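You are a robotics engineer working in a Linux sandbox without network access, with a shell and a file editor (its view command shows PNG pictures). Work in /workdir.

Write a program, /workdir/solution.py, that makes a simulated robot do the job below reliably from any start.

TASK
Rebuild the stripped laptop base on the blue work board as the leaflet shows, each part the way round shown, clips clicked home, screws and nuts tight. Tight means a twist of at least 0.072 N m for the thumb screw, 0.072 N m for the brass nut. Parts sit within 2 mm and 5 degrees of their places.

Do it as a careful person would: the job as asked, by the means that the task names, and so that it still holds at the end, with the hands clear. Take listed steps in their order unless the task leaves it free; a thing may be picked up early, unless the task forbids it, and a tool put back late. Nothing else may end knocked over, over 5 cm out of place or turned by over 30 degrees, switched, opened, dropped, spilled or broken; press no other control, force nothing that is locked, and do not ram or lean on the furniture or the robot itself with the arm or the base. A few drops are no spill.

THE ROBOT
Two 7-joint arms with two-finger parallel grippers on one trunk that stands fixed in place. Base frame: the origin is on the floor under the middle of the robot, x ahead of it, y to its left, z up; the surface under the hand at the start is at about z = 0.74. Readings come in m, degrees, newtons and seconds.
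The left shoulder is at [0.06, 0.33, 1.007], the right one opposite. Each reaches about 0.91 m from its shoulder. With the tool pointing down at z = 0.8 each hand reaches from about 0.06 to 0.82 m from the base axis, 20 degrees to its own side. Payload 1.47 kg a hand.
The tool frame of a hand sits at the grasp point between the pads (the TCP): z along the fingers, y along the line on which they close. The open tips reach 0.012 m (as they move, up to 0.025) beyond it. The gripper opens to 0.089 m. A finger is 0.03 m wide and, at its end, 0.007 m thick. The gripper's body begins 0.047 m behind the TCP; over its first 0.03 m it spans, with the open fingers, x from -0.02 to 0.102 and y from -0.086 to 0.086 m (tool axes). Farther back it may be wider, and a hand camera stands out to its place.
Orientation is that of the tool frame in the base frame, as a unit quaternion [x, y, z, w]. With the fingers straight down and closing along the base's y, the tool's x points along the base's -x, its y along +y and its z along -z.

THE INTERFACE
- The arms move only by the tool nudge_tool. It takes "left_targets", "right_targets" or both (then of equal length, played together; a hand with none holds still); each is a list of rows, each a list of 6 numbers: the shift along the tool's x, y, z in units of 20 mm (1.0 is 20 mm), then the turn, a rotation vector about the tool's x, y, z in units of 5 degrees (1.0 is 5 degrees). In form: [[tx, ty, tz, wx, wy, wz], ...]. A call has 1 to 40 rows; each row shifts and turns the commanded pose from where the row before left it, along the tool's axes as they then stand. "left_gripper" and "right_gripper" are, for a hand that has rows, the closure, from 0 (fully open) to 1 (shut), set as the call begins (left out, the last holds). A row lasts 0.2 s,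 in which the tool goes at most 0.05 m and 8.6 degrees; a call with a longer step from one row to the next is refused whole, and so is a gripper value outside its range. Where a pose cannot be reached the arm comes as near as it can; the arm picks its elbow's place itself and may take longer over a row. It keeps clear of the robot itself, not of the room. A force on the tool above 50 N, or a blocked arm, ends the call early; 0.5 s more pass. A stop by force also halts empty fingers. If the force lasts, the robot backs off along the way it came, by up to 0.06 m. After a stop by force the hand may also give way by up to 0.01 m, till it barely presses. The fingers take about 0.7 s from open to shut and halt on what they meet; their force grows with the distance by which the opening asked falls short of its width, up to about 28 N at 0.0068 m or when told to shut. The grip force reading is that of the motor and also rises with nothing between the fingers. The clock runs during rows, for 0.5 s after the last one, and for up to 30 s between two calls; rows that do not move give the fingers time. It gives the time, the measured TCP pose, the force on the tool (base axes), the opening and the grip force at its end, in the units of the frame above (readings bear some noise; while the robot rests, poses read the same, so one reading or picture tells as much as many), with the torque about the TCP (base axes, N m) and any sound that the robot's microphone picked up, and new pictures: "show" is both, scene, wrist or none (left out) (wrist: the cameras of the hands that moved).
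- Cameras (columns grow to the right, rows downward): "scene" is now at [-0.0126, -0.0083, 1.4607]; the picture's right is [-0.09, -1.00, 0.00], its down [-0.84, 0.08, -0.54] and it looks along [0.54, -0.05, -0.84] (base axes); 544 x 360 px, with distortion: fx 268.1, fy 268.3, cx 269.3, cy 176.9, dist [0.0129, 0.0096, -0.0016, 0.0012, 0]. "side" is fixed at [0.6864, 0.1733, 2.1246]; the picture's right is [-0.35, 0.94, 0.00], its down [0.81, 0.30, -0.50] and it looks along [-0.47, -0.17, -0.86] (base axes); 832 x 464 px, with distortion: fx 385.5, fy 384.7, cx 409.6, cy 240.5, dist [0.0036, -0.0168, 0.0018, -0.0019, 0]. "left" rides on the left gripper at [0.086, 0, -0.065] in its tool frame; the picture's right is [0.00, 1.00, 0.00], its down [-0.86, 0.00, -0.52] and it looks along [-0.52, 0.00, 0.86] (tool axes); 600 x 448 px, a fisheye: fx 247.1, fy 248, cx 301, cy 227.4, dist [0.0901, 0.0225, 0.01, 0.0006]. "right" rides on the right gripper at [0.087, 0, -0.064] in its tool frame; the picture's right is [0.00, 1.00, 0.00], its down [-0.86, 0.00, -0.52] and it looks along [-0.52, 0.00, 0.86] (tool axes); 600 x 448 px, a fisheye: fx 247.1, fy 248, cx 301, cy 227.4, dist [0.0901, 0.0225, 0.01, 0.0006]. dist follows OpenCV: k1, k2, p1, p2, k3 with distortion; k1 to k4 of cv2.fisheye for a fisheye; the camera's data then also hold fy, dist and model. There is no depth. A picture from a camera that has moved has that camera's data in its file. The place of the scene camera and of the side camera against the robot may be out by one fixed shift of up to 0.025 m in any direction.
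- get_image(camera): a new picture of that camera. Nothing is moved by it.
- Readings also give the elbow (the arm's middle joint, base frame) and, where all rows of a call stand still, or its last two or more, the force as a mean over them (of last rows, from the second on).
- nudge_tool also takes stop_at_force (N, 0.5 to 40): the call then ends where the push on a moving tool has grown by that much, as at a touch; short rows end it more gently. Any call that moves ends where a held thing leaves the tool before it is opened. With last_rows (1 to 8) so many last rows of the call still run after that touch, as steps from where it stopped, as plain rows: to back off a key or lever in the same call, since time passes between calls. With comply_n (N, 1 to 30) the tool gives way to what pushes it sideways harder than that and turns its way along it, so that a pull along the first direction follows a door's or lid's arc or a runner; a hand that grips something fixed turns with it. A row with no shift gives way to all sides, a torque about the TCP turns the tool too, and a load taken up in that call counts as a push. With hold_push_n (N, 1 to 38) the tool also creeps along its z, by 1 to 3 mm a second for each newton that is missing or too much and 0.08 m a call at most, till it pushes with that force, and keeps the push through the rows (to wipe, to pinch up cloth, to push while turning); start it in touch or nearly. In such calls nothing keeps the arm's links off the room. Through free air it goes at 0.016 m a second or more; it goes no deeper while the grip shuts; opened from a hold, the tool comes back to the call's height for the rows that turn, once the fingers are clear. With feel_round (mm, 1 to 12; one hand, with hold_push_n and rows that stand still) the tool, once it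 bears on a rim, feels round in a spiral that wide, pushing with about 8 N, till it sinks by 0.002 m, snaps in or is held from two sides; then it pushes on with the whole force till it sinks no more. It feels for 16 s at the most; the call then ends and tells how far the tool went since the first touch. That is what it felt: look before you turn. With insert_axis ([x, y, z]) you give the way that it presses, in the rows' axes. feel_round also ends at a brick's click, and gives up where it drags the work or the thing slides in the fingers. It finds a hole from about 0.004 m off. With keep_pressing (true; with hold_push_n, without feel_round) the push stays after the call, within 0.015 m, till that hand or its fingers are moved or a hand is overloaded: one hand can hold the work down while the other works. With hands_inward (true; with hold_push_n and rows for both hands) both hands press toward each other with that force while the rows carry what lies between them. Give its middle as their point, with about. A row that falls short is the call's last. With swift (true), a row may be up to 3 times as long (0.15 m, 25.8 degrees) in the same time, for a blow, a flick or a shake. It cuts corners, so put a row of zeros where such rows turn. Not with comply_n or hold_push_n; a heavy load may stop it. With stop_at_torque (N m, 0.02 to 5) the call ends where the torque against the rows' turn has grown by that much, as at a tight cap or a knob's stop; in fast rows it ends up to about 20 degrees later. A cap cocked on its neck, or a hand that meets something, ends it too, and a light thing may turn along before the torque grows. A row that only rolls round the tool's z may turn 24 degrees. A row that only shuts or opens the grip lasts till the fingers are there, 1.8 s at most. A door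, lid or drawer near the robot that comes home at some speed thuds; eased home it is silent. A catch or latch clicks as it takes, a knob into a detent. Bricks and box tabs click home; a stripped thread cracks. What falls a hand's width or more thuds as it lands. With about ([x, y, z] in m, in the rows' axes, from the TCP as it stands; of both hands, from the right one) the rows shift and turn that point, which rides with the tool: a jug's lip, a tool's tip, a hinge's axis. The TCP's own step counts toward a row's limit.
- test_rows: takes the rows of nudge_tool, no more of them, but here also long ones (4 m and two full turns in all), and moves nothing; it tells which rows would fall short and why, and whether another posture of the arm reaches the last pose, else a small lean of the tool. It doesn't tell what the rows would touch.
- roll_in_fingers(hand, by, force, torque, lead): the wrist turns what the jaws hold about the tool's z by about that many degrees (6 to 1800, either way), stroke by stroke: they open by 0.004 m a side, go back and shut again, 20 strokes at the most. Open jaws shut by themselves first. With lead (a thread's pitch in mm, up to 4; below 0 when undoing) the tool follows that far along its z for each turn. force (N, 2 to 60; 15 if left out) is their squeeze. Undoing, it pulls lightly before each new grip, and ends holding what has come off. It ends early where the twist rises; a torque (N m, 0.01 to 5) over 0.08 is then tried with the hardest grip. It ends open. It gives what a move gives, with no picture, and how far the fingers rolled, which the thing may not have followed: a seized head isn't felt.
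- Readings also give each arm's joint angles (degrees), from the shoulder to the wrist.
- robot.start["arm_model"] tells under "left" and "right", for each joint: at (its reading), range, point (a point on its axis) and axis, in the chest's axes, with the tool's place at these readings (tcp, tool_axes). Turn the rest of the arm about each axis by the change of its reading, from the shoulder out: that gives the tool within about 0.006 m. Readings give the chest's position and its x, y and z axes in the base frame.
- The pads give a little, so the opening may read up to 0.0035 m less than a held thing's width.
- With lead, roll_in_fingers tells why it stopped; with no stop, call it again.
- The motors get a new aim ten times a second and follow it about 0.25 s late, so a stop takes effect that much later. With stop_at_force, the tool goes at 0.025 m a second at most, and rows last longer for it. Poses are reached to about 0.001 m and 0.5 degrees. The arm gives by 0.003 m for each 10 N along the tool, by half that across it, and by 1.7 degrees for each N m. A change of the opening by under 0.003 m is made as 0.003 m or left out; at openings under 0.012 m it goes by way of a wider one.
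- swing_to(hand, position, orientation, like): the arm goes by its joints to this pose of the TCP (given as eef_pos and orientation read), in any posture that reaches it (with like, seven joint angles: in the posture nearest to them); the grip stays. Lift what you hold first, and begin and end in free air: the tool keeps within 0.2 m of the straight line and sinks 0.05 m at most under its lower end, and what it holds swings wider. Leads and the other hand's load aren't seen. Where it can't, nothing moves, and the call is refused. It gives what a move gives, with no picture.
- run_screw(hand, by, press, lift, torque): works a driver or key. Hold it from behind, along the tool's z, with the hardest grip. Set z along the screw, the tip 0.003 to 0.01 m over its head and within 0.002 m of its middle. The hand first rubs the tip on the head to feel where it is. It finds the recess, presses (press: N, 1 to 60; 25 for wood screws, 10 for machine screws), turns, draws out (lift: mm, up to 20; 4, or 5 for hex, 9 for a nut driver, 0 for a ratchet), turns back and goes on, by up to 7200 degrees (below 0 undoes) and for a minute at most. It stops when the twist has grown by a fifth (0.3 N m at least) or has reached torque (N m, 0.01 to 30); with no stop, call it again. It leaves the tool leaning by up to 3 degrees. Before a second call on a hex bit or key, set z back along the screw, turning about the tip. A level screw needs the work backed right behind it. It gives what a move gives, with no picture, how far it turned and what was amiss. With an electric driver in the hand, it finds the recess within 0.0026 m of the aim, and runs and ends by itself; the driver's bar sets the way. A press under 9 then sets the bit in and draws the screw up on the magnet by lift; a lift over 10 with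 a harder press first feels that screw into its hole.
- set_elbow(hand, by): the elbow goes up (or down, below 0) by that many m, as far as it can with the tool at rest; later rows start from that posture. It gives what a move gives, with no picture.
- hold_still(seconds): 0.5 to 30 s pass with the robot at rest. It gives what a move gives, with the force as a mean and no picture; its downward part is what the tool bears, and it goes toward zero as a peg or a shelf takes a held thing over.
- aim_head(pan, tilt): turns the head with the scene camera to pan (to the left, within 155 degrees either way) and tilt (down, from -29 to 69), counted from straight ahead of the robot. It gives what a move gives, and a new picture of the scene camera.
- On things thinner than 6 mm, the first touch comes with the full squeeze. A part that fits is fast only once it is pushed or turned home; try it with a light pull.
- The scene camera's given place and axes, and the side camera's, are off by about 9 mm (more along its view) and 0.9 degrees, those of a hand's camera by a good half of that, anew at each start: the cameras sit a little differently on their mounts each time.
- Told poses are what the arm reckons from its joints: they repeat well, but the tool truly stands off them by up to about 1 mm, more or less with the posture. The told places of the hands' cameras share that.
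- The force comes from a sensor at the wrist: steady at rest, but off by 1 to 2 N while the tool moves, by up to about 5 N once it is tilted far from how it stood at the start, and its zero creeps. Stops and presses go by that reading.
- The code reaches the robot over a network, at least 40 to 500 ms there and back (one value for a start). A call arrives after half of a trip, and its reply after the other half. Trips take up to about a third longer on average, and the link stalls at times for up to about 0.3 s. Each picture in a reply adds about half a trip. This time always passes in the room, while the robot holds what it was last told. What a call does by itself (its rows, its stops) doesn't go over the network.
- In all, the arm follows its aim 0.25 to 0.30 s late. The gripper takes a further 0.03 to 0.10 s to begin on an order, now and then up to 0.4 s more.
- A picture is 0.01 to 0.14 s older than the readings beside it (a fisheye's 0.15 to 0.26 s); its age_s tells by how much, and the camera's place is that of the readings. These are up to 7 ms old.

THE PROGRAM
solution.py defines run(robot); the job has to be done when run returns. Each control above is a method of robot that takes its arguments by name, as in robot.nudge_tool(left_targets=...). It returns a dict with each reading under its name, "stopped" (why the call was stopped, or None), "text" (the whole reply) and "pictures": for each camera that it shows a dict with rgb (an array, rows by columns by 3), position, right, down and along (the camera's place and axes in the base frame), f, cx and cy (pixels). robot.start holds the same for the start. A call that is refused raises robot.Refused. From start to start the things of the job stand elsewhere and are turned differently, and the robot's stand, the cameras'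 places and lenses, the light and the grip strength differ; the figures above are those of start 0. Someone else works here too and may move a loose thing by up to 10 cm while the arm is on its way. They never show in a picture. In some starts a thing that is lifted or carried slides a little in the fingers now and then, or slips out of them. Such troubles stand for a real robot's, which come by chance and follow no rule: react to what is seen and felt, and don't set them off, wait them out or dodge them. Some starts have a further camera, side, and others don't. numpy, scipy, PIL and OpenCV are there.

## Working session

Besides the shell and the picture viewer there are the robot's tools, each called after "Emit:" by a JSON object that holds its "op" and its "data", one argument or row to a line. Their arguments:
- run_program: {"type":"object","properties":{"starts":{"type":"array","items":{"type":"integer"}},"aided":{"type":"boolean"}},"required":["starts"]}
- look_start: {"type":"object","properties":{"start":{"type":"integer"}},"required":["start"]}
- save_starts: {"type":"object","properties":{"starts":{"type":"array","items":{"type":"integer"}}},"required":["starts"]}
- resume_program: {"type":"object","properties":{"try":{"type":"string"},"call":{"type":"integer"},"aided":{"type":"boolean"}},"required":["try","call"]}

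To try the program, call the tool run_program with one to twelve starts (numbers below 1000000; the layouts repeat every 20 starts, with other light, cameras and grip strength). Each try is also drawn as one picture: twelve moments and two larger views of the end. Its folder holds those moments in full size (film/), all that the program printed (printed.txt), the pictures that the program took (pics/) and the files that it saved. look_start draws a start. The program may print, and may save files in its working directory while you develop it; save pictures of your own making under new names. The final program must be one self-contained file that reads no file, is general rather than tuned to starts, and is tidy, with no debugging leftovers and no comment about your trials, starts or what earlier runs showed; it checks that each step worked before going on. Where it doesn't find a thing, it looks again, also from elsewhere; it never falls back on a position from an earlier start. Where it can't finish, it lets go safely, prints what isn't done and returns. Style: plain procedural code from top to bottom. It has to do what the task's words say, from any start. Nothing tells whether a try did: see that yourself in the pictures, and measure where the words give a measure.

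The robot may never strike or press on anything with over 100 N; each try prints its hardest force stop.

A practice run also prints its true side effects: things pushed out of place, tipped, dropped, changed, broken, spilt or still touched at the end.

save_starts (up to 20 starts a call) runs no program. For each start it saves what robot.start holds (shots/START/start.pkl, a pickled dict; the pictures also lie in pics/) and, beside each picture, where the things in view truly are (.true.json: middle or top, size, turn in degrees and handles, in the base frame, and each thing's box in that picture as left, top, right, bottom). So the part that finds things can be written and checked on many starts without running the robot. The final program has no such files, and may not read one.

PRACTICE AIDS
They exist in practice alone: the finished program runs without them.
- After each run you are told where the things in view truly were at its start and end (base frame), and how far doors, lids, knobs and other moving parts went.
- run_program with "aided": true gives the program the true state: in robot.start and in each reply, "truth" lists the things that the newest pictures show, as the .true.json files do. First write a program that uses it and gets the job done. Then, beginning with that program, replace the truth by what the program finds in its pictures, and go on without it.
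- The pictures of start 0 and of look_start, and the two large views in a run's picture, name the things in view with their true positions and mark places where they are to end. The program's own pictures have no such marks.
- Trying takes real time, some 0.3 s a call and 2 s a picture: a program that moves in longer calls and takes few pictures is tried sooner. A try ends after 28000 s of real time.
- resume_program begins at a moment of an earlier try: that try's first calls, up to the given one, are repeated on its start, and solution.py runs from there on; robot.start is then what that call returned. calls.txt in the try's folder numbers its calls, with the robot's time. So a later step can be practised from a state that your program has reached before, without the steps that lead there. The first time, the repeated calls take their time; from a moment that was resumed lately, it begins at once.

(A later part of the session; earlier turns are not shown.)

```bash
cd /workdir/dev; cat p4_robot.py; cat devhead.py; cat build.sh mk.sh mkrun.py
```

```text
# ---------------------------------------------------------------- moving the hands

HANDS = ("left", "right")
DOWN = np.diag([-1.0, 1.0, -1.0, 1.0])
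FULL_GAP = 88.8
REACH = 712.0

world = {}


def ask(control, **arguments):
    """Makes a call and keeps its readings. A call that is refused counts as stopped."""
    try:
        reply = getattr(world["robot"], control)(**arguments)
    except world["robot"].Refused as refusal:
        reply = {**world["robot"].hold_still(seconds=0.5), "stopped": "refused", "text": f"stopped: {refusal}"}
    world["readings"].update(reply)
    world["snapped"] |= bool(re.search("heard:.*(snap|click)", reply["text"]))
    world["aims"].pop(arguments.get("hand"), None)
    return reply


def side_of(hand):
    return 1 if hand == "left" else -1


def other_hand(hand):
    return HANDS[1 - HANDS.index(hand)]


def reading(hand, name):
    return np.array(world["readings"][f"{hand}_{name}"], float)


def tool_pose(hand):
    pose = shift(*1000 * reading(hand, "eef_pos"))
    pose[:3, :3] = Rotation.from_quat(reading(hand, "orientation")).as_matrix()
    return pose


def gap_of(hand):
    return 1000 * float(reading(hand, "finger_gap"))


def tip_length(gap):
    """How far the fingertips reach beyond the tool's point; they swing on an arc as they close."""
    return math.sqrt(54.5 ** 2 - (gap / 2 - 8.5) ** 2) - 29


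def fingers(gap, margin=0.0):
    """The two fingers as solids in the tool's frame: pad, backing and link."""
    solids = []
    for half_width, inner, outer, behind, length in ((15, 0, 7, 0, 40), (11, 7, 14, 17, 43), (20, 3, 48, 45, 50)):
        end = tip_length(gap) - behind + margin
        for side in (1, -1):
            y0, y1 = sorted([side * (gap / 2 + inner - margin), side * (gap / 2 + outer + margin)])
            solids.append(box(-half_width - margin, half_width + margin, y0, y1, end - length, end, "black"))
    return solids


def from_shoulder(hand, point):
    """Distance and bearing of a point from a hand's shoulder, seen from above."""
    x, y = np.array(point[:2]) - 1000 * np.array(world["readings"]["arm_model"][hand]["point"][0][:2])
    return math.hypot(x, y), math.degrees(math.atan2(y, x))


def wrist_angle(hand, pose):
    """The turn of the wrist that a pose needs, from 0 to 360; the wrist cannot pass from one end to the other."""
    return (yaw_of(pose @ DOWN) - from_shoulder(hand, pose[:3, 3])[1]) % 360


def present_wrist_angle(hand):
    joint = reading(hand, "joint angles")[6]
    by_joint = 180 + side_of(hand) * joint
    return by_joint + wrap(wrist_angle(hand, tool_pose(hand)) - by_joint)


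def upright(hand, point, wrist):
    """The tool pointing down at a point, with the wrist at the given angle."""
    return shift(*point) @ turn("z", wrist + from_shoulder(hand, point)[1]) @ DOWN


def aim_of(hand):
    """The pose that the motors aim at. Rows count from it, and the tool stands within a millimetre of it."""
    return world["aims"].get(hand, tool_pose(hand))


def aim_after(hand, poses, text):
    """Where the motors aim after a call that was to go through these poses."""
    tool, aim = tool_pose(hand), poses[-1]
    if "row's line" in text:
        row = min(int(re.search(r"stopped in row (\d+)", text)[1]), len(poses) - 1)
        way = unit((poses[row] - poses[row - 1])[:3, 3])
        aim = shift(*way * (way @ (tool - poses[row])[:3, 3])) @ poses[row]
        return aim if close(aim, tool, 2, 2) else tool
    if "stopped" in text or "out of reach" in text:
        return tool
    if np.linalg.norm(reading(hand, "force")) > 3 or not close(poses[-3:][0], aim, 10, 4):
        return aim if close(aim, tool, 6, 4) else tool
    off = inverse(aim) @ tool
    return aim @ shift(*0.25 * off[:3, 3]) @ spin(0.25 * rotation_of(off)) if close(aim, tool, 1.4, 1.5) else tool


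def play(poses, **options):
    """One call: each hand goes from its aim, the first of its poses, through the others, one row for each."""
    for hand, mine in poses.items():
        steps = [inverse(before) @ after for before, after in zip(mine, mine[1:])]
        options[f"{hand}_targets"] = [np.round(np.r_[step[:3, 3] / 20, rotation_of(step) / 5], 6).tolist() for step in steps]
    reply = ask("nudge_tool", **options)
    for hand, mine in poses.items():
        world["aims"][hand] = tool_pose(hand) if "hold_push_n" in options else aim_after(hand, mine, reply["text"])
    return reply


def poses_through(hand, stops, stride):
    """Poses a row apart that lead from a hand's aim through the given stops, turning the way that its wrist allows."""
    poses, wrist = [aim_of(hand)], present_wrist_angle(hand)
    for stop in stops:
        start = poses[-1]
        yaws = [yaw_of(pose @ DOWN) for pose in (start, stop)]
        leans = [rotation_of(turn("z", -yaw) @ pose @ DOWN) for yaw, pose in zip(yaws, (start, stop))]
        sweep = from_shoulder(hand, stop[:3, 3])[1] - from_shoulder(hand, start[:3, 3])[1]
        twist = wrap(yaws[1] - yaws[0])
        if abs(wrist + twist - sweep - 180) > max(192, abs(wrist - 180) + 8):
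            twist -= math.copysign(360, wrist + twist - sweep - 180)
        wrist += twist - sweep
        way = stop[:3, 3] - start[:3, 3]
        count = math.ceil(max(np.linalg.norm(way) / stride, math.hypot(twist, np.linalg.norm(leans[1] - leans[0])) / 8.2, 1))
        for share in np.arange(1, count + 1) / count:
            poses.append(shift(*start[:3, 3] + share * way) @ turn("z", yaws[0] + share * twist)
                         @ spin(leans[0] + share * (leans[1] - leans[0])) @ DOWN)
    return poses


def closure(gap):
    return float(np.clip(1 - gap / FULL_GAP, 0, 1))


def move(paths, gaps=None, stride=45.0, rest=0, **options):
    """Takes each hand through its list of stops, then rests for some rows. Returns the last reply."""
    poses = {hand: poses_through(hand, stops, stride) for hand, stops in paths.items()}
    count = max(len(mine) for mine in poses.values()) + rest
    poses = {hand: mine + mine[-1:] * (count - len(mine)) for hand, mine in poses.items()}
    options.update({f"{hand}_gripper": closure(gap) for hand, gap in (gaps or {}).items()})
    for first in range(0, count - 1, 40):
        reply = play({hand: mine[first:first + 41] for hand, mine in poses.items()}, **options)
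        if reply["stopped"] or "out of reach" in reply["text"]:
            break
    return reply


def stay(hand, rows, **options):
    return play({hand: [aim_of(hand)] * (rows + 1)}, **options)


def set_gap(hand, gap):
    return stay(hand, 1, **{f"{hand}_gripper": closure(gap)})


def advance(hand, pose, force, stride=2.0):
    """Goes toward a pose till it meets a force. Returns how far short of the pose it ended."""
    move({hand: [pose]}, stride=stride, stop_at_force=force)
    return float((pose[:3, 3] - tool_pose(hand)[:3, 3]) @ pose[:3, 2])


def withdraw(hand, distance, rest=0):
    move({hand: [aim_of(hand) @ shift(0, 0, -distance)]}, stride=8, rest=rest)


def pushed(hand, pose, depth):
    """The aim that presses straight down from a pose; under load the arm also gives outward, away from its shoulder."""
    outward = turn("z", from_shoulder(hand, pose[:3, 3])[1])[:3, 0]
    return shift(*-depth * (0.5 * outward + [0, 0, 1])) @ pose


def roll(hand, point, wrist, gap, **options):
    """Sets the fingers, then turns the upright tool at a point till the wrist stands at an angle."""
    first = present_wrist_angle(hand)
    poses = [upright(hand, point, angle) for angle in np.linspace(first, wrist, 2 + int(abs(wrist - first) / 23))]
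    return play({hand: [aim_of(hand)] * 2 + poses}, **{f"{hand}_gripper": closure(gap)}, **options)


def wound_up(hand):
    """Whether the shoulder's joints have turned far against each other, which brings them near their ends."""
    joints = reading(hand, "joint angles")
    return max(abs(joints[0] - 10), abs(joints[2])) > 100


def swing(hand, pose):
    """Goes by the joints to a pose in free air, with the elbow above the line from shoulder to hand."""
    side = side_of(hand)
    like = [-side * from_shoulder(hand, pose[:3, 3])[1], 5, 0, 110, 0, 65, side * (wrist_angle(hand, pose) - 180)]
    orientation = Rotation.from_matrix(pose[:3, :3]).as_quat().tolist()
    if ask("swing_to", hand=hand, position=(pose[:3, 3] / 1000).tolist(), orientation=orientation, like=like)["stopped"] == "refused":
        move({hand: [pose]})



import pickle, time, traceback, zlib, base64
np.set_printoptions(precision=2, suppress=True, linewidth=200)
DEV = {"calls": 0, "pics": 0, "t0": time.time(), "keys": set()}
def show(x):
    if isinstance(x, np.ndarray) and x.shape == (4, 4): return f"[{x[:3,3]} r{rotation_of(x).round(1)}]"
    if isinstance(x, (float, np.floating)): return f"{x:.2f}"
    return str(x)
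def note(*items):
    with open("log.txt", "a") as f: f.write(f"{DEV['calls']:4d} p{DEV['pics']:03d} {world['readings']['time']:6.1f} " + " ".join(show(x) for x in items) + "\n")
_ask = ask
def ask(control, **arguments):
    DEV["calls"] += 1
    reply = _ask(control, **arguments)
    with open("replies.txt", "a") as f: f.write(f"#{DEV['calls']} {control} { {k: (len(v) if 'targets' in k else v) for k, v in arguments.items()} }\n{reply['text']}\n")
    if "truth" in reply: DEV["truth"] = reply["truth"]
    odd = [l for l in reply["text"].splitlines() if not l.startswith(("time", "left_", "right_", "chest", "head pan", "left joints", "right joints", "taken")) and "as much as was asked" not in l and l.strip()]
    if odd and control != "get_image": note("   !!", control, " | ".join(odd)[:300])
    return reply
_look = look
def look(camera):
    view = _look(camera)
    DEV["pics"] += 1
    keep = {k: v for k, v in view.items() if k not in ("picture", "tones", "usual")}
    keep["png"] = cv2.imencode(".png", view["picture"].astype(np.uint8))[1]
    keep["things"] = world.get("things"); keep["truth"] = DEV.pop("truth", None); DEV["last"] = keep["truth"]; keep["gap"] = gap_of(camera) if camera in HANDS else 0
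    pickle.dump(keep, open(f"p{DEV['pics']:03d}.pkl", "wb"))
    return view
def save_state(tag):
    pickle.dump({**{k: v for k, v in world.items() if k not in ("robot", "rays", "readings")}, "dev": dict(DEV), "arm_model": world["readings"]["arm_model"]}, open(f"state_{tag}.pkl", "wb"))
    note("STATE", tag, "real", round(time.time() - DEV["t0"]))
def begin(robot, state=None):
    world.update(robot=robot, readings=dict(robot.start), mounts={}, rays={}, aims={}, snapped=False)
    if state:
        state = pickle.loads(zlib.decompress(base64.b64decode(state)))
        DEV.update(state.pop("dev"), t0=time.time()); world["readings"].setdefault("arm_model", state.pop("arm_model")); world.update(state)
def layout(robot):
    return min(range(20), key=lambda i: np.abs(np.array(LEFT0[i]) - robot.start["left_eef_pos"][:2]).sum() + np.abs(np.array(RIGHT0[i]) - robot.start["right_eef_pos"][:2]).sum())
LEFT0=[[0.4585, 0.0592], [0.443, 0.1347], [0.4449, 0.1281], [0.3911, 0.2476], [0.4453, 0.123], [0.4014, 0.2306], [0.4541, 0.4521], [0.3797, 0.2662], [0.4179, 0.3115], [0.4389, 0.1459], [0.4365, 0.153], [0.4457, 0.1246], [0.5137, 0.3527], [0.3791, 0.0994], [0.4695, 0.2282], [0.4174, 0.1999], [0.4487, 0.1146], [0.4032, 0.2276], [0.4194, 0.1954], [0.3621, 0.1504]]
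RIGHT0=[[0.4277, -0.3881], [0.3568, -0.1607], [0.3937, -0.2439], [0.3893, -0.0488], [0.4071, -0.2205], [0.431, -0.1688], [0.4607, -0.0426], [0.4325, -0.1648], [0.3814, -0.0894], [0.396, -0.2402], [0.4288, -0.1741], [0.4361, -0.1571], [0.4603, -0.0446], [0.4003, -0.2313], [0.4591, -0.1857], [0.4308, -0.1716], [0.4291, -0.3414], [0.4617, -0.1922], [0.4502, -0.1084], [0.537, -0.2983]]
TRUE_NAMES = {'speaker':'laptop speaker','mainboard':'laptop mainboard'}
def true_place(name, pose):
    things = DEV.get("last") or []
    things = things["things"] if isinstance(things, dict) else things
    near = [t for t in things if name in t["name"] and "base" not in t["name"]]
    if not near: return ""
    t = min(near, key=lambda t: math.dist(np.array(t["centre"]) * 1000, pose[:3, 3]))
    o = OFFS[world["layout"]]
    return f"TRUE {np.array(t['centre']) * 1000 - [490 + o[0], -80 + o[1], 751]} yaw {t.get('yaw')} tilt {t.get('tilt')}"
OFFS={0:(0,0),1:(-50,100),11:(-50,100),2:(100,50),3:(100,200),4:(-50,150),5:(50,150),8:(50,150),12:(50,150),6:(0,200),18:(0,200),7:(100,150),9:(50,50),10:(100,100),15:(100,100),17:(100,100),13:(-50,0),14:(50,100),16:(100,0),19:(0,50)}
cd /workdir/dev; sh mk.sh; cat core.py devhead.py $1 > ../solution.py; python -c "import ast;ast.parse(open('../solution.py').read())"; python -m pyflakes ../solution.py 2>/dev/null
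cd /workdir/dev; cat p1_geom.py p2_models.py p2b_colour.py p2c_tones.py p3_fit.py $(ls p[4-9]*.py 2>/dev/null) > core.py
"""python mkrun.py 'plan dict or ALL' [states: L=path ...] -> e_run.py   (L f: fresh start with a saved stock)"""
import sys,pickle,zlib,base64
plans=sys.argv[1]; states={}
if plans=='ALL': plans='{L: list(range(19)) for L in range(20)}'
for a in sys.argv[2:]:
    L,p=a.split('='); st=pickle.load(open('/workdir/runs/'+p,'rb'))
    st['dev']={k:st['dev'][k] for k in ('calls','pics')}
    if 'stock' in p and L.endswith('f'): st['dev']={'calls':0,'pics':0}; st['fresh']=True; st['aims']={}
    states[int(L.rstrip('f'))]=base64.b64encode(zlib.compress(pickle.dumps(st))).decode()
open('/workdir/dev/e_run.py','w').write(f"""STATES={states!r}
PLANS={plans}
def run(robot):
    L = list(STATES)[0] if len(PLANS) == 1 and STATES else layout(robot)
    begin(robot, STATES.get(L)); world["layout"] = L
    try:
        if L not in STATES:
            if not take_stock(): print("NO STOCK"); return
            save_state("stock")
        elif world.pop("fresh", None):
            for hand in HANDS: swing(hand, parking_pose(hand, 180 - 140 * side_of(hand), 200))
        for i in PLANS[L]:
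            if isinstance(i, str): exec(i); continue
            note("STEP", i, STEPS[i][0]); ok = do_step(STEPS[i]); save_state(i)
            if not ok: print("FAILED", i, STEPS[i][0]); note("FAILED", i)
            if not ok and i in (7, 10, 11): break
        for hand in HANDS: park(hand)
        note("END")
    except Exception:
        traceback.print_exc()
""")
```

```bash
cd /workdir/dev; cat p8_about.py
```

```text
# ---------------------------------------------------------------- getting about

def within_reach(hand, pose, nearest=230):
    """The pose, moved to where the arm reaches with ease and keeps off the leaflet."""
    pose = pose.copy()
    pose[0, 3] = min(pose[0, 3], on_board(110, 0, 0)[0])
    distance, bearing = from_shoulder(hand, pose[:3, 3])
    pose[:2, 3] += (np.clip(distance, nearest, 690) - distance) * turn("z", bearing)[:2, 0]
    return pose


def overlooking(hand, point, height, wrist=None):
    """A pose from which the hand's camera sees the surroundings of a point."""
    wrist = 180 - 140 * side_of(hand) if wrist is None else wrist
    return within_reach(hand, upright(hand, [*point[:2], level_of_board() + height], wrist) @ shift(-40, 0, 0), 290)


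def raised(pose, height):
    return shift(0, 0, max(level_of_board() + height - pose[2, 3], 0)) @ pose


def clear_of_things(pose, gap, room):
    """The pose, raised till the fingertips have some room under them."""
    points = carry(pose, finger_points(0, gap, 5))
    return shift(0, 0, max((heights_under(points, world["things"]) + room - points[:, 2]).max(), 0)) @ pose


def easy_wrist(hand):
    return float(np.clip(present_wrist_angle(hand), 40, 320))


def travel(hand, pose, gap=None, rest=2, height=85, stride=45):
    """Goes up, across and down to a pose; if the arm's posture is in the way, it takes a better one and tries again."""
    for attempt in range(2):
        now = aim_of(hand)
        stops = [] if close(shift(0, 0, pose[2, 3] - now[2, 3]) @ now, pose, 15, 15) else [raised(now, height), raised(pose, height)]
        stops = [stop for stop, end in zip(stops, (now, pose)) if stop[2, 3] > end[2, 3] + 1]
        reply = move({hand: stops + [pose]}, None if gap is None else {hand: gap}, stride, rest)
        if attempt or close(tool_pose(hand), pose, 5, 3) or "left the tool" in reply["text"]:
            break
        note("TRAVEL failed", inverse(pose) @ tool_pose(hand), reading(hand, "joint angles"))
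        move({hand: [raised(tool_pose(hand), height + 75)]})
        swing(hand, within_reach(hand, upright(hand, raised(tool_pose(hand), height + 75)[:3, 3], easy_wrist(hand)), 350))
    raise_elbow(hand)


def parking_pose(hand, wrist, height=150):
    return upright(hand, [400, 520 * side_of(hand), level_of_board() + height], wrist)


def park(hand):
    pose = parking_pose(hand, easy_wrist(hand))
    if math.dist(tool_pose(hand)[:3, 3], pose[:3, 3]) > 60:
        travel(hand, pose, rest=0)


# ---------------------------------------------------------------- learning where everything is

def find_base(views):
    sightings = [s for view in views for s in find("base", [view], (500, 0), (250, 400), 745, 3)]
    return max((s for s in sightings if s["rating"] > 1.5), key=rating_of, default=None)


def locate_base():
    """Finds the base in the first pictures, or else from higher up and farther back. Tells whether it did."""
    pictures = world["robot"].start["pictures"]
    base = find_base([make_view(hand, pictures[hand]) for hand in HANDS])
    for x, y in ((400, 150), (330, 200), (470, 130)):
        if base is None:
            move({hand: [shift(x, y * side_of(hand), 1040) @ DOWN] for hand in HANDS}, rest=2)
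            base = find_base([look(hand) for hand in HANDS])
    if base is not None:
        note("base", base["pose"], base["rating"])
        base.update(pose=shift(*base["pose"][:3, 3]) @ turn("z", yaw_of(base["pose"])), fitted=True)
        world.update(base=base, things=[base], board={"name": "board", "pose": base["pose"]})
    return base is not None


def survey_middle(hand):
    views = []
    for x, y in ((-150, 70 * side_of(hand)), (-20, 0)):
        travel(hand, overlooking(hand, on_board(x, y, 0), 145), FULL_GAP)
        views.append(look(hand))
    return views


def survey_ends():
    """Pictures of both ends of the board, taken with both hands at once."""
    views = []
    for x, y in ((-160, 400), (-160, 240), (-50, 240), (50, 240), (50, 400), (-50, 400)):
        move({hand: [overlooking(hand, on_board(x, y * side_of(hand), 0), 145)] for hand in HANDS}, dict.fromkeys(HANDS, FULL_GAP), rest=1)
        views += [look(hand) for hand in HANDS]
    return views


def calibrate(hand):
    """Looks at the bare base from many sides and touches its floor, to learn how the hand's camera sits.

    Returns two wide views of the base's surroundings, or None if the pictures don't agree."""
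    views = survey_middle(hand)
    sightings = find("base", views[-1:], on_board(0, 0, 0)[:2], (30, 30), level_of_board(), 1) or [world["base"]]
    base = fit(SHAPES["base"], sightings[0]["pose"], views, [9, 9, 9, 0.1, 0.1, 2], (12, 6, 3, 2))[0]
    for wrist in (140, 55, -30):
        move({hand: [upright(hand, carry(base, [-20, -55, 60]), 180 - side_of(hand) * wrist)]}, {hand: 0}, rest=2)
        views.append(look(hand))
    mount, base, agreement = solve_mount(views, base)
    note("mount", hand, mount[:3, 3], base, agreement)
    if agreement < 0.3:
        return None
    pose = tool_pose(hand)
    pose[:2, 3] = carry(base, [-20, -55, 0])[:2]
    advance(hand, pose @ shift(0, 0, 60), 4)
    rise = tool_pose(hand)[2, 3] - tip_length(0) + 0.3 - carry(base, [-20, -55, 0])[2]
    world["mounts"][hand] = shift(0, 0, -rise) @ mount
    world["base"]["pose"] = world["board"]["pose"] = shift(0, 0, rise) @ base
    note("calibrated", hand, rise, world["base"]["pose"])
    travel(hand, parking_pose(hand, 180 - 140 * side_of(hand)), rest=0)
    return [remounted(view, world["mounts"][hand]) for view in views[:2]]


def doubt(name, pose):
    """How much speaks against a sighting: it is of a known thing, or a small thing would lie in a loose one of another kind."""
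    middle = middle_of(name, pose)
    if any(thing["name"] == name and math.dist(middle_of(name, thing["pose"]), middle) < 10 for thing in world["things"]):
        return 10
    points = middle + [(3, 0, 0), (-3, 0, 0), (0, 3, 0), (0, -3, 0)]
    loose = [thing for thing in world["things"] if thing["name"] not in (name, "support") and not thing.get("fitted")]
    return 1.5 * (name in SMALL and np.any(heights_under(points, loose) > max(middle[2], level_of_board() + 1)))


def search(name, views, count, centre=None):
    """Adds the likeliest things of a kind to what is known: from near a point, or from all over the board."""
    centre, extent = (on_board(-45, 0, 0), (185, 470)) if centre is None else (centre, (125, 125))
    sightings, found = find(name, views, centre[:2], extent, level_of_board() + RESTS.get(name, 0), 2 + 3 * count), []
    for sighting in sightings:
        sighting.update(rating=sighting["rating"] - doubt(name, sighting["pose"]), failed=[])
    for _ in range(count):
        best = max(sightings, key=rating_of, default=None)
        if best and best["rating"] > 1.5:
            found.append(best)
            note("found", name, best["pose"], best["rating"])
            for view in views:
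                explain([best], view, 300)
            sightings = [s for s in sightings if s is not best and (
                math.dist(middle_of(name, s["pose"]), middle_of(name, best["pose"])) > 3 * SHAPES[name][0]["radius"]
                or suitability(name, s["pose"], best_views(name, s["pose"], views, 3)) > 0.3)]
    world["things"] += found
    return found


def pad_under(thing):
    """The pad that a part lies on at first, and that stays behind as an obstacle."""
    corners = 0.7 * SHAPES[thing["name"]][0]["corners"]
    low, high = corners.min(0), corners.max(0)
    return {"name": "support", "pose": thing["pose"].copy(), "solids": [box(low[0], high[0], low[1], high[1], -20, -0.5, "pink")]}


def take_stock():
    """Finds the base, calibrates both hand cameras on it, and finds the parts. Tells whether it could."""
    if not locate_base():
        return False
    for hand in HANDS:
        swing(hand, parking_pose(hand, 180 - 140 * side_of(hand), 200))
    views = []
    for hand in HANDS:
        wide = calibrate(hand) or calibrate(hand)
        if wide is None:
            return False
        views += wide
    views += survey_ends()
    for view in views:
        view.pop("usual", None)
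    world["board"]["pose"] = fit(SHAPES["board"], world["board"]["pose"], views, [2, 2, 0.01, 0.01, 0.01, 0.5], (5, 3, 2, 1.5))[0]
    for view in views:
        explain([world["base"]], view, 3000)
    for name in ("mainboard", "battery", "drive", "fan", "heat sink", "foam", "memory", "port card", "switch card",
                 "processor", "radio card", "cell", "speaker", "nut", "jack", "sticker", "screw", "pad"):
        for thing in search(name, views, max(1, sum(step[0] == name for step in STEPS))):
            if name in RESTS:
                world["things"].append(pad_under(thing))
    return True


def account_for(views, sought=None):
    """Marks the known things in the views: all of them, or those near a thing that is sought."""
    known = [other for other in all_but(sought) if other["name"] in SHAPES and (
        sought is None or math.dist(other["pose"][:2, 3], sought["pose"][:2, 3]) < 60 + SHAPES[other["name"]][0]["radius"])]
    for view in views:
        explain(known, view, 15)
    return views


def look_for(name, point=None):
    """Looks for a missing part round the point where it was last, then everywhere. Returns a list of what it found."""
    if point is not None:
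        hand = min(HANDS, key=lambda hand: from_shoulder(hand, point)[0])
        park(other_hand(hand))
        views = []
        for offset in ((-50, -60, 0), (-50, 60, 0), (50, 60, 0), (50, -60, 0)):
            travel(hand, overlooking(hand, point + offset, 125, easy_wrist(hand)), FULL_GAP)
            views.append(look(hand))
        found = search(name, account_for(views), 1, point)
        if found:
            return found
    views = []
    for hand in HANDS:
        park(other_hand(hand))
        views += survey_middle(hand)
    park(hand)
    return search(name, account_for(views + survey_ends()), 1)
```

```bash
cd /workdir/dev; cat p9_handle.py; cat z_run.py
```

```text
# ---------------------------------------------------------------- taking things

def look_at(hand, thing):
    return account_for([look(hand)], thing)[0]


def above(hand, thing, tool):
    """A pose with the camera close over a thing, and the wrist turned as for the given pose of the tool."""
    point = middle_of(thing["name"], thing["pose"]) if thing["name"] != "heat sink" else carry(thing["pose"], [40, -22, 0])
    height = max(corners_of(SHAPES[thing["name"]], thing["pose"])[:, 2].max(), level_of_board() + 15) + 42
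    pose = shift(*point[:2], height) @ turn("z", yaw_of(tool @ DOWN)) @ DOWN
    return clear_of_things(within_reach(hand, pose @ shift(-70, 0, 0)), FULL_GAP, 10)


def look_round(hand, thing):
    """Pictures of a small thing from all sides."""
    views, wrists = [], (35, 130, 230, 325)
    for wrist in wrists if present_wrist_angle(hand) < 180 else wrists[::-1]:
        pose = upright(hand, middle_of(thing["name"], thing["pose"]) + [0, 0, 48], wrist)
        travel(hand, clear_of_things(within_reach(hand, pose), FULL_GAP, 12), height=62)
        views.append(look_at(hand, thing))
    return views


def approach(thing, seat):
    """Looks closely at a thing till a hand stands right over it, ready to take it. Returns the plan, or None."""
    name, plan = thing["name"], plan_grasp(thing, seat, HANDS)
    if plan is None:
        return None
    hand = plan["hand"]
    park(other_hand(hand))
    travel(hand, above(hand, thing, plan["tool"]), FULL_GAP)
    views = [look_at(hand, thing)]
    for _ in range(5):
        sighting = examine(thing, views)
        unsure = sighting["rating"] < 3.5 or tilt_of(sighting["pose"]) > 30
        if name in ("jack", "nut") and len(views) == 1 and sighting["rating"] > 2 and unsure:
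            views += look_round(hand, thing)
            sighting = examine(thing, views)
        if len(views) > 1 and agreement_with(name, sighting["pose"], views[-1]) < 0.25:
            note("moved?", agreement_with(name, sighting["pose"], views[-1]))
            views = views[-1:]
            sighting = examine(thing, views)
        if sighting["rating"] < 2:
            return None
        thing["pose"] = sighting["pose"]
        plan = plan_grasp(thing, seat, [hand])
        if plan is None:
            return None
        ready = clear_of_things(plan["tool"] @ shift(0, 0, -22), plan["gap"] + 25, 4)
        note("plan", plan["hand"], plan["purpose"], plan["held"], plan["gap"], plan["cost"], agreement_with(name, sighting["pose"], views[-1]))
        if len(views) > 1 and close(ready, tool_pose(hand), 8, 12):
            move({hand: [ready @ shift(0, 0, 3)]}, {hand: plan["gap"]}, stride=4, rest=1)
            return plan
        travel(hand, ready, min(plan["gap"] + 25, FULL_GAP), height=62)
        views.append(look_at(hand, thing))
    return None


def holds(plan):
    return max(plan["width"] - 3, 0.8) < gap_of(plan["hand"]) < plan["width"] + 2


def seen_in_hand(thing, grip, view):
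    """The pose in the tool's frame at which a view shows a held thing, and how well it agrees."""
    view = {**view, "blockers": view["blockers"][:1]}
    pose, agreement = fit(SHAPES[thing["name"]], view["tool"] @ grip, [view], [2, 0.5, 1.5, 1, 3, 1], (6, 3, 2, 1.5), view["tool"])
    return inverse(view["tool"]) @ pose, agreement


def take(thing, plan):
    """Closes the hand on a thing, and notes how the thing sits in it. Tells whether it holds."""
    hand = plan["hand"]
    short = advance(hand, plan["tool"], 4, 4)
    note("down", short, (inverse(plan["tool"]) @ tool_pose(hand))[:3, 3], gap_of(hand), reading(hand, "force"))
    if short < 2:
        set_gap(hand, max(plan["width"] - 8, 0))
        error = inverse(tool_pose(hand)) @ plan["tool"]
        note("shut", error, gap_of(hand), reading(hand, "force"), reading(hand, "grasp_force"))
        if holds(plan):
            plan["grip"] = shift(error[0, 3], 0, error[2, 3]) @ turn("y", rotation_of(error)[1]) @ inverse(plan["held"])
            plan["seen"], plan["agreement"] = seen_in_hand(thing, plan["grip"], look(hand))
            note("in hand", (plan["seen"] - plan["grip"])[:3, 3], rotation_of(plan["seen"] @ inverse(plan["grip"])), plan["agreement"])
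            thing["pose"], world["snapped"] = plan["pose"], False
            return True
        set_gap(hand, plan["gap"])
    thing["failed"].append((plan["tool"], plan["gap"]))
    withdraw(hand, 30)
    return False


def still_held(thing, plan):
    """Notes where a held thing now is, or about where it has fallen. Tells whether it is still in the hand."""
    thing["pose"] = tool_pose(plan["hand"]) @ plan["grip"]
    if not holds(plan):
        note("LOST", thing["name"], thing["pose"], gap_of(plan["hand"]))
        corners = corners_of(SHAPES[thing["name"]], thing["pose"])
        thing["pose"][2, 3] -= (corners[:, 2] - heights_under(corners, all_but(thing))).min()
    return holds(plan)


def bring(thing, plan, pose):
    """Carries a held thing to a pose of the tool. Tells whether it is still in the hand."""
    hand = plan["hand"]
    withdraw(hand, 12)
    if still_held(thing, plan):
        depth = tool_pose(hand)[2, 3] - corners_of(SHAPES[thing["name"]], thing["pose"])[:, 2].min()
        travel(hand, pose, height=50 + max(depth, 25), stride=30)
    return still_held(thing, plan)


def release(plan):
    set_gap(plan["hand"], min(plan["width"] + 4.5, FULL_GAP))
    withdraw(plan["hand"], 24, 2)


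def lay_down(thing, plan, seat):
    """Lays a held thing on a free part of the board."""
    name, hand = thing["name"], plan["hand"]
    place = free_place(thing, hand, seat)
    lying = laid_flat(name, upright(hand, place, 100 if present_wrist_angle(hand) < 180 else 260) @ plan["grip"])
    lying = shift(*(place - middle_of(name, lying))[:2], place[2] - corners_of(SHAPES[name], lying)[:, 2].min()) @ lying
    pose = lying @ inverse(plan["grip"])
    if bring(thing, plan, shift(0, 0, 14) @ pose):
        advance(hand, pose, 4, 3)
        note("laid", (tool_pose(hand) - pose)[:3, 3], reading(hand, "force"))
        thing["pose"] = lying
        release(plan)


def hand_over(thing, plan, seat):
    """Turns a held thing's top toward the other hand, which takes it from there. Returns that hand's plan, or None."""
    name, giver, taker = thing["name"], plan["hand"], other_hand(plan["hand"])
    inverted = plan["grip"][2, 2] > 0.5
    height, yaw, lean, across = (190, 90, 90, [1, 0, 0]) if inverted else (125, -90, -45, [0, 0, -1])
    if not bring(thing, plan, shift(430, 0, level_of_board() + height) @ turn("z", yaw * side_of(giver)) @ DOWN @ turn("y", lean)):
        return None
    held = frame([0, 0, 0], [0, 0, -1], plan["grip"][:3, :3].T @ across)
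    corners = corners_of(SHAPES[name][:1], inverse(held))
    width, views = np.ptp(corners[:, 1]), []
    held = held @ shift(0, 0, corners[:, 2].min() + TAKEN - tip_length(width - 1))
    for x, z in ((-70, -35), (0, -22)):
        travel(taker, thing["pose"] @ held @ shift(x, 0, z), min(width + 33, FULL_GAP))
        views.append(look(taker))
        thing["pose"], agreement = fit(SHAPES[name], thing["pose"], views, [3, 3, 3, 1, 1, 0.01], (9, 5, 3, 1.5), thing["pose"],
                                       [(fingers(gap_of(giver), 0.6), tool_pose(giver))])
        note("offered", (inverse(tool_pose(giver)) @ thing["pose"] - plan["grip"])[:3, 3], agreement, inverse(thing["pose"] @ held) @ tool_pose(taker))
    direct = name in THREADED and best_turn(name, taker, seat, held, 322)[0] < 25
    taking = {"hand": taker, "pose": thing["pose"], "held": held, "tool": thing["pose"] @ held, "width": width, "gap": width + 8,
              "purpose": "put" if direct else "move"}
    move({taker: [taking["tool"] @ shift(0, 0, -15)]}, {taker: taking["gap"]}, stride=4, rest=1)
    if agreement > 0.25 and take(thing, taking):
        set_gap(giver, min(plan["width"] + 10, FULL_GAP))
        move({giver: [shift(*-35 * thing["pose"][:3, 2]) @ aim_of(giver)]}, stride=10)
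        park(giver)
        return taking
    park(taker)
    lay_down(thing, plan, seat)
    return None


# ---------------------------------------------------------------- fitting parts

def refit_host(step, views, extra=()):
    """Fits the base or the mainboard to views from near a seat, and lets all that is fitted follow."""
    host = host_of(step)
    blockers = [(SHAPES[t["name"]], t["pose"]) for t in built() if t is not host and t is not world["base"]]
    pose, agreement = fit(SHAPES[host["name"]], host["pose"], views, [2, 2, 0.6, 0.15, 0.15, 0.6], (6, 3, 2, 1.5), blockers=blockers + list(extra))
    note("host", host["name"], (pose @ shift(*step[2]))[:3, 3] - seat_of(step)[:3, 3], rotation_of(inverse(host["pose"]) @ pose), agreement)
    if agreement > 0.3:
        change = pose @ inverse(host["pose"])
        for thing in built():
            thing["pose"] = change @ thing["pose"]


def follow_slip(thing, plan, view, afresh):
    """Corrects the grip for any slide since the thing was taken; afresh, it goes by this view alone."""
    seen, agreement = seen_in_hand(thing, plan["grip"], view)
    if agreement < 0.7 * plan["agreement"]:
        fits = [seen_in_hand(thing, shift(x, 0, z) @ plan["grip"], view) for x in (-8, -4, 0, 4, 8) for z in (0, 4)]
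        seen, agreement = max(fits, key=lambda pair: pair[1])
    note("slip", (seen - plan["seen"])[:3, 3], rotation_of(seen @ inverse(plan["seen"])), agreement, gap_of(plan["hand"]))
    if agreement > 0.3 and (afresh or not close(seen, plan["seen"], 0.9, 2.5)):
        plan["grip"] = seen if afresh else seen @ inverse(plan["seen"]) @ plan["grip"]
        plan["seen"] = seen


def start_thread(hand):
    """Turns a screw or nut that stands on its thread by most of a turn. Tells whether it then holds against a light pull."""
    start = aim_of(hand)
    down = pushed(hand, start, 2.5)
    play({hand: [start] + [down @ turn("z", angle) for angle in range(0, 286, 15)]}, stop_at_torque=0.15)
    note("turned", inverse(start) @ tool_pose(hand), reading(hand, "force"), reading(hand, "moment"))
    end = shift(*(start - down)[:3, 3]) @ aim_of(hand)
    move({hand: [end @ shift(0, 0, -2.5)]}, stride=2.5, rest=2)
    pull = -reading(hand, "force")[2]
    note("pulled", inverse(start) @ tool_pose(hand), reading(hand, "force"))
    move({hand: [end]})
    return pull > 1.2


def put(thing, step, plan):
    """Brings a held part on to its seat and lets it go there. Tells whether it did."""
    name, hand = thing["name"], plan["hand"]
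    entry, force, landing = ENTRIES[name]
    wrist = 322 if name in THREADED else present_wrist_angle(hand)
    turned = turn("z", best_turn(name, hand, seat_of(step), inverse(plan["grip"]), wrist)[1])

    def goal(height):
        return shift(0, 0, height) @ seat_of(step) @ turned @ inverse(plan["grip"])

    def offset():
        return inverse(seat_of(step) @ turned) @ tool_pose(hand) @ plan["grip"]

    for attempt in range(2):
        if not bring(thing, plan, within_reach(hand, goal(entry + 32) @ shift(-55, 0, 0))):
            return False
        views = [look(hand)]
        move({hand: [goal(entry + 32), goal(entry + 7)]}, stride=30, rest=2)
        if not still_held(thing, plan):
            return False
        views.append(look(hand))
        follow_slip(thing, plan, views[-1], attempt > 0 or name in ("mainboard", "heat sink"))
        for view in views:
            view["blockers"].append((SHAPES[name], view["tool"] @ plan["grip"]))
        refit_host(step, views)
        move({hand: [goal(entry + 3), goal(-4)]}, stride=1.5, stop_at_force=force)
        note("touch", offset(), reading(hand, "force"), reading(hand, "moment"), gap_of(hand))
        if offset()[2, 3] > landing and holds(plan) and name not in LIGHTLY_HELD:
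            stay(hand, 3, hold_push_n=force + 1, feel_round=2.5)
            note("felt", offset(), reading(hand, "force"))
            stay(hand, 3, hold_push_n=1)
            note("eased", offset(), reading(hand, "force"))
        landed = offset()[2, 3] <= landing or world["snapped"]
        if not holds(plan) or landed and (name not in THREADED or start_thread(hand) or name == "screw"):
            release(plan)
            thing["pose"] = seat_of(step) @ turned
            return True
    lay_down(thing, plan, seat_of(step))
    return False


def seated(thing, step, height=None):
    """Whether a part lies in its seat, or so near that pressing or screwing brings it home."""
    name, error = thing["name"], inverse(seat_of(step)) @ thing["pose"]
    twist = 0 if name in ROUND else wrap(yaw_of(error), 180 if name in TURNS else 360)
    height = height or (7 if name in THREADED else 3.5 if name in PRESSES else 2)
    return math.hypot(*error[:2, 3]) <= (2 if name in CLIPPED else 1.6) and error[2, 3] <= height and abs(twist) <= 3.5 and tilt_of(error) <= 7


def inspect(thing, step, hand):
    """Looks from two sides at a part under the hand, and notes its pose. Tells whether the pictures show it clearly."""
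    name, views = thing["name"], [look(hand)]
    travel(hand, above(hand, thing, tool_pose(hand)), FULL_GAP, height=62)
    views.append(look(hand))
    refit_host(step, views, [(SHAPES[name], thing["pose"])])
    seen, agreement = fit(SHAPES[name], thing["pose"], views, [2, 2, 2, 2, 2, 3], (8, 4, 2, 1.5))
    note("CHECK", name, inverse(seat_of(step)) @ seen, agreement, true_place(name, seen))
    if agreement > 0.3:
        thing["pose"] = seen
    return agreement > 0.3


def over_seat(step, hand, bearing, gap, height):
    """The pose with the fingertips at a height over a seat and closing along a bearing, the easier way round."""
    poses = [seat_of(step) @ shift(0, 0, height + tip_length(gap)) @ turn("z", bearing + 90 + flip) @ DOWN for flip in (0, 180)]
    return min(poses, key=lambda pose: effort(hand, pose))


def press(step, hand, stages):
    """Presses a part down with the fingertips, harder at each stage of force and stride, till it snaps in."""
    bearing, gap, top = PRESSES[step[0]]
    pose = over_seat(step, hand, bearing, gap, top)
    start = pushed(hand, pose, -4)
    travel(hand, start @ shift(0, 0, -6), gap, 3, 62)
    for force, stride in stages:
        if not world["snapped"]:
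            move({hand: [start, pushed(hand, pose, 36)]}, stride=stride, stop_at_force=force)
            note("pressed", force, (tool_pose(hand) - pose)[:3, 3], reading(hand, "force"))
    withdraw(hand, 24, 2)


def tighten(step, hand):
    """Rolls a screw or nut between the fingertips till it is tight, and tries that once more. Tells whether it is."""
    stops = 0
    for _ in range(6):
        pose = over_seat(step, hand, 90, 20, THREADED[step[0]])
        travel(hand, pose @ shift(0, 0, -18), 20, 3, 62)
        short = advance(hand, pose, 3, 2)
        if short > 1:
            withdraw(hand, 0.5)
        note("set", short, (tool_pose(hand) - pose)[:3, 3], reading(hand, "force"), reading(hand, "joint angles"))
        text = ask("roll_in_fingers", hand=hand, by=120 if stops else 1440, force=25, torque=0.12, lead=0.05)["text"]
        note("rolled", (tool_pose(hand) - pose)[:3, 3], gap_of(hand), reading(hand, "force"), reading(hand, "joint angles"))
        withdraw(hand, 18)
        stops = stops + 1 if "twist" in text else 0
        if stops == 2 or "nothing" in text:
            break
    return stops == 2


def secure(thing, step, hand):
    """Looks whether a part is in its seat, and presses or screws it home. Tells whether it is home."""
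    name = thing["name"]
    if not (inspect(thing, step, hand) and seated(thing, step)):
        return False
    if name in THREADED:
        return tighten(step, hand)
    if name in CLIPPED:
        if not world["snapped"]:
            press(step, hand, ((26, 3), (38, 3), (40, 5)))
        return world["snapped"]
    if name in PRESSES and not seated(thing, step, 1):
        press(step, hand, ((8, 2),))
        return inspect(thing, step, hand) and seated(thing, step, 1.6)
    return True


def next_part(step):
    """The loose part for a step: the nearest to its seat, unless that can't be taken. None if none is found."""
    def loose():
        return [thing for thing in world["things"] if thing["name"] == step[0] and not thing.get("fitted")]

    def cost(thing):
        distance = math.dist(thing["pose"][:2, 3], seat_of(step)[:2, 3])
        return distance + 1000 * (len(thing["failed"]) >= 3 and distance > 40)

    if all(len(thing["failed"]) == 3 for thing in loose()):
        look_for(step[0])
    return min(loose(), key=cost, default=None)


def move_part(thing, step, plan):
    """Takes a part, and puts it on its seat or where it is better had. Returns the hand that seated it, or None."""
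    if not take(thing, plan):
        return None
    if plan["purpose"] == "hand over":
        plan = hand_over(thing, plan, seat_of(step))
    if plan and plan["purpose"] == "move":
        lay_down(thing, plan, seat_of(step))
    elif plan and put(thing, step, plan):
        return plan["hand"]
    return None


def do_step(step):
    """Finds a part and fits it, beginning anew from wherever it lies if something goes wrong. Tells whether it did."""
    name, world["snapped"] = step[0], False
    for _ in range(10):
        thing = next_part(step)
        if thing is None:
            return False
        plan = approach(thing, seat_of(step))
        if plan is None:
            world["things"] = all_but(thing)
            look_for(name, middle_of(name, thing["pose"]))
            continue
        hand = plan["hand"] if seated(thing, step) else move_part(thing, step, plan)
        if hand and secure(thing, step, hand):
            thing["fitted"] = True
            return True
    return False


def run(robot):
    world.update(robot=robot, readings=dict(robot.start), mounts={}, rays={}, aims={}, snapped=False)
    steps = list(STEPS)
    if take_stock():
        while steps and do_step(steps[0]):
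            steps.pop(0)
    if "board" in world:
        for hand in HANDS:
            park(hand)
    print("Not done: " + ", ".join(step[0] for step in steps) if steps else "All parts are fitted.")
```

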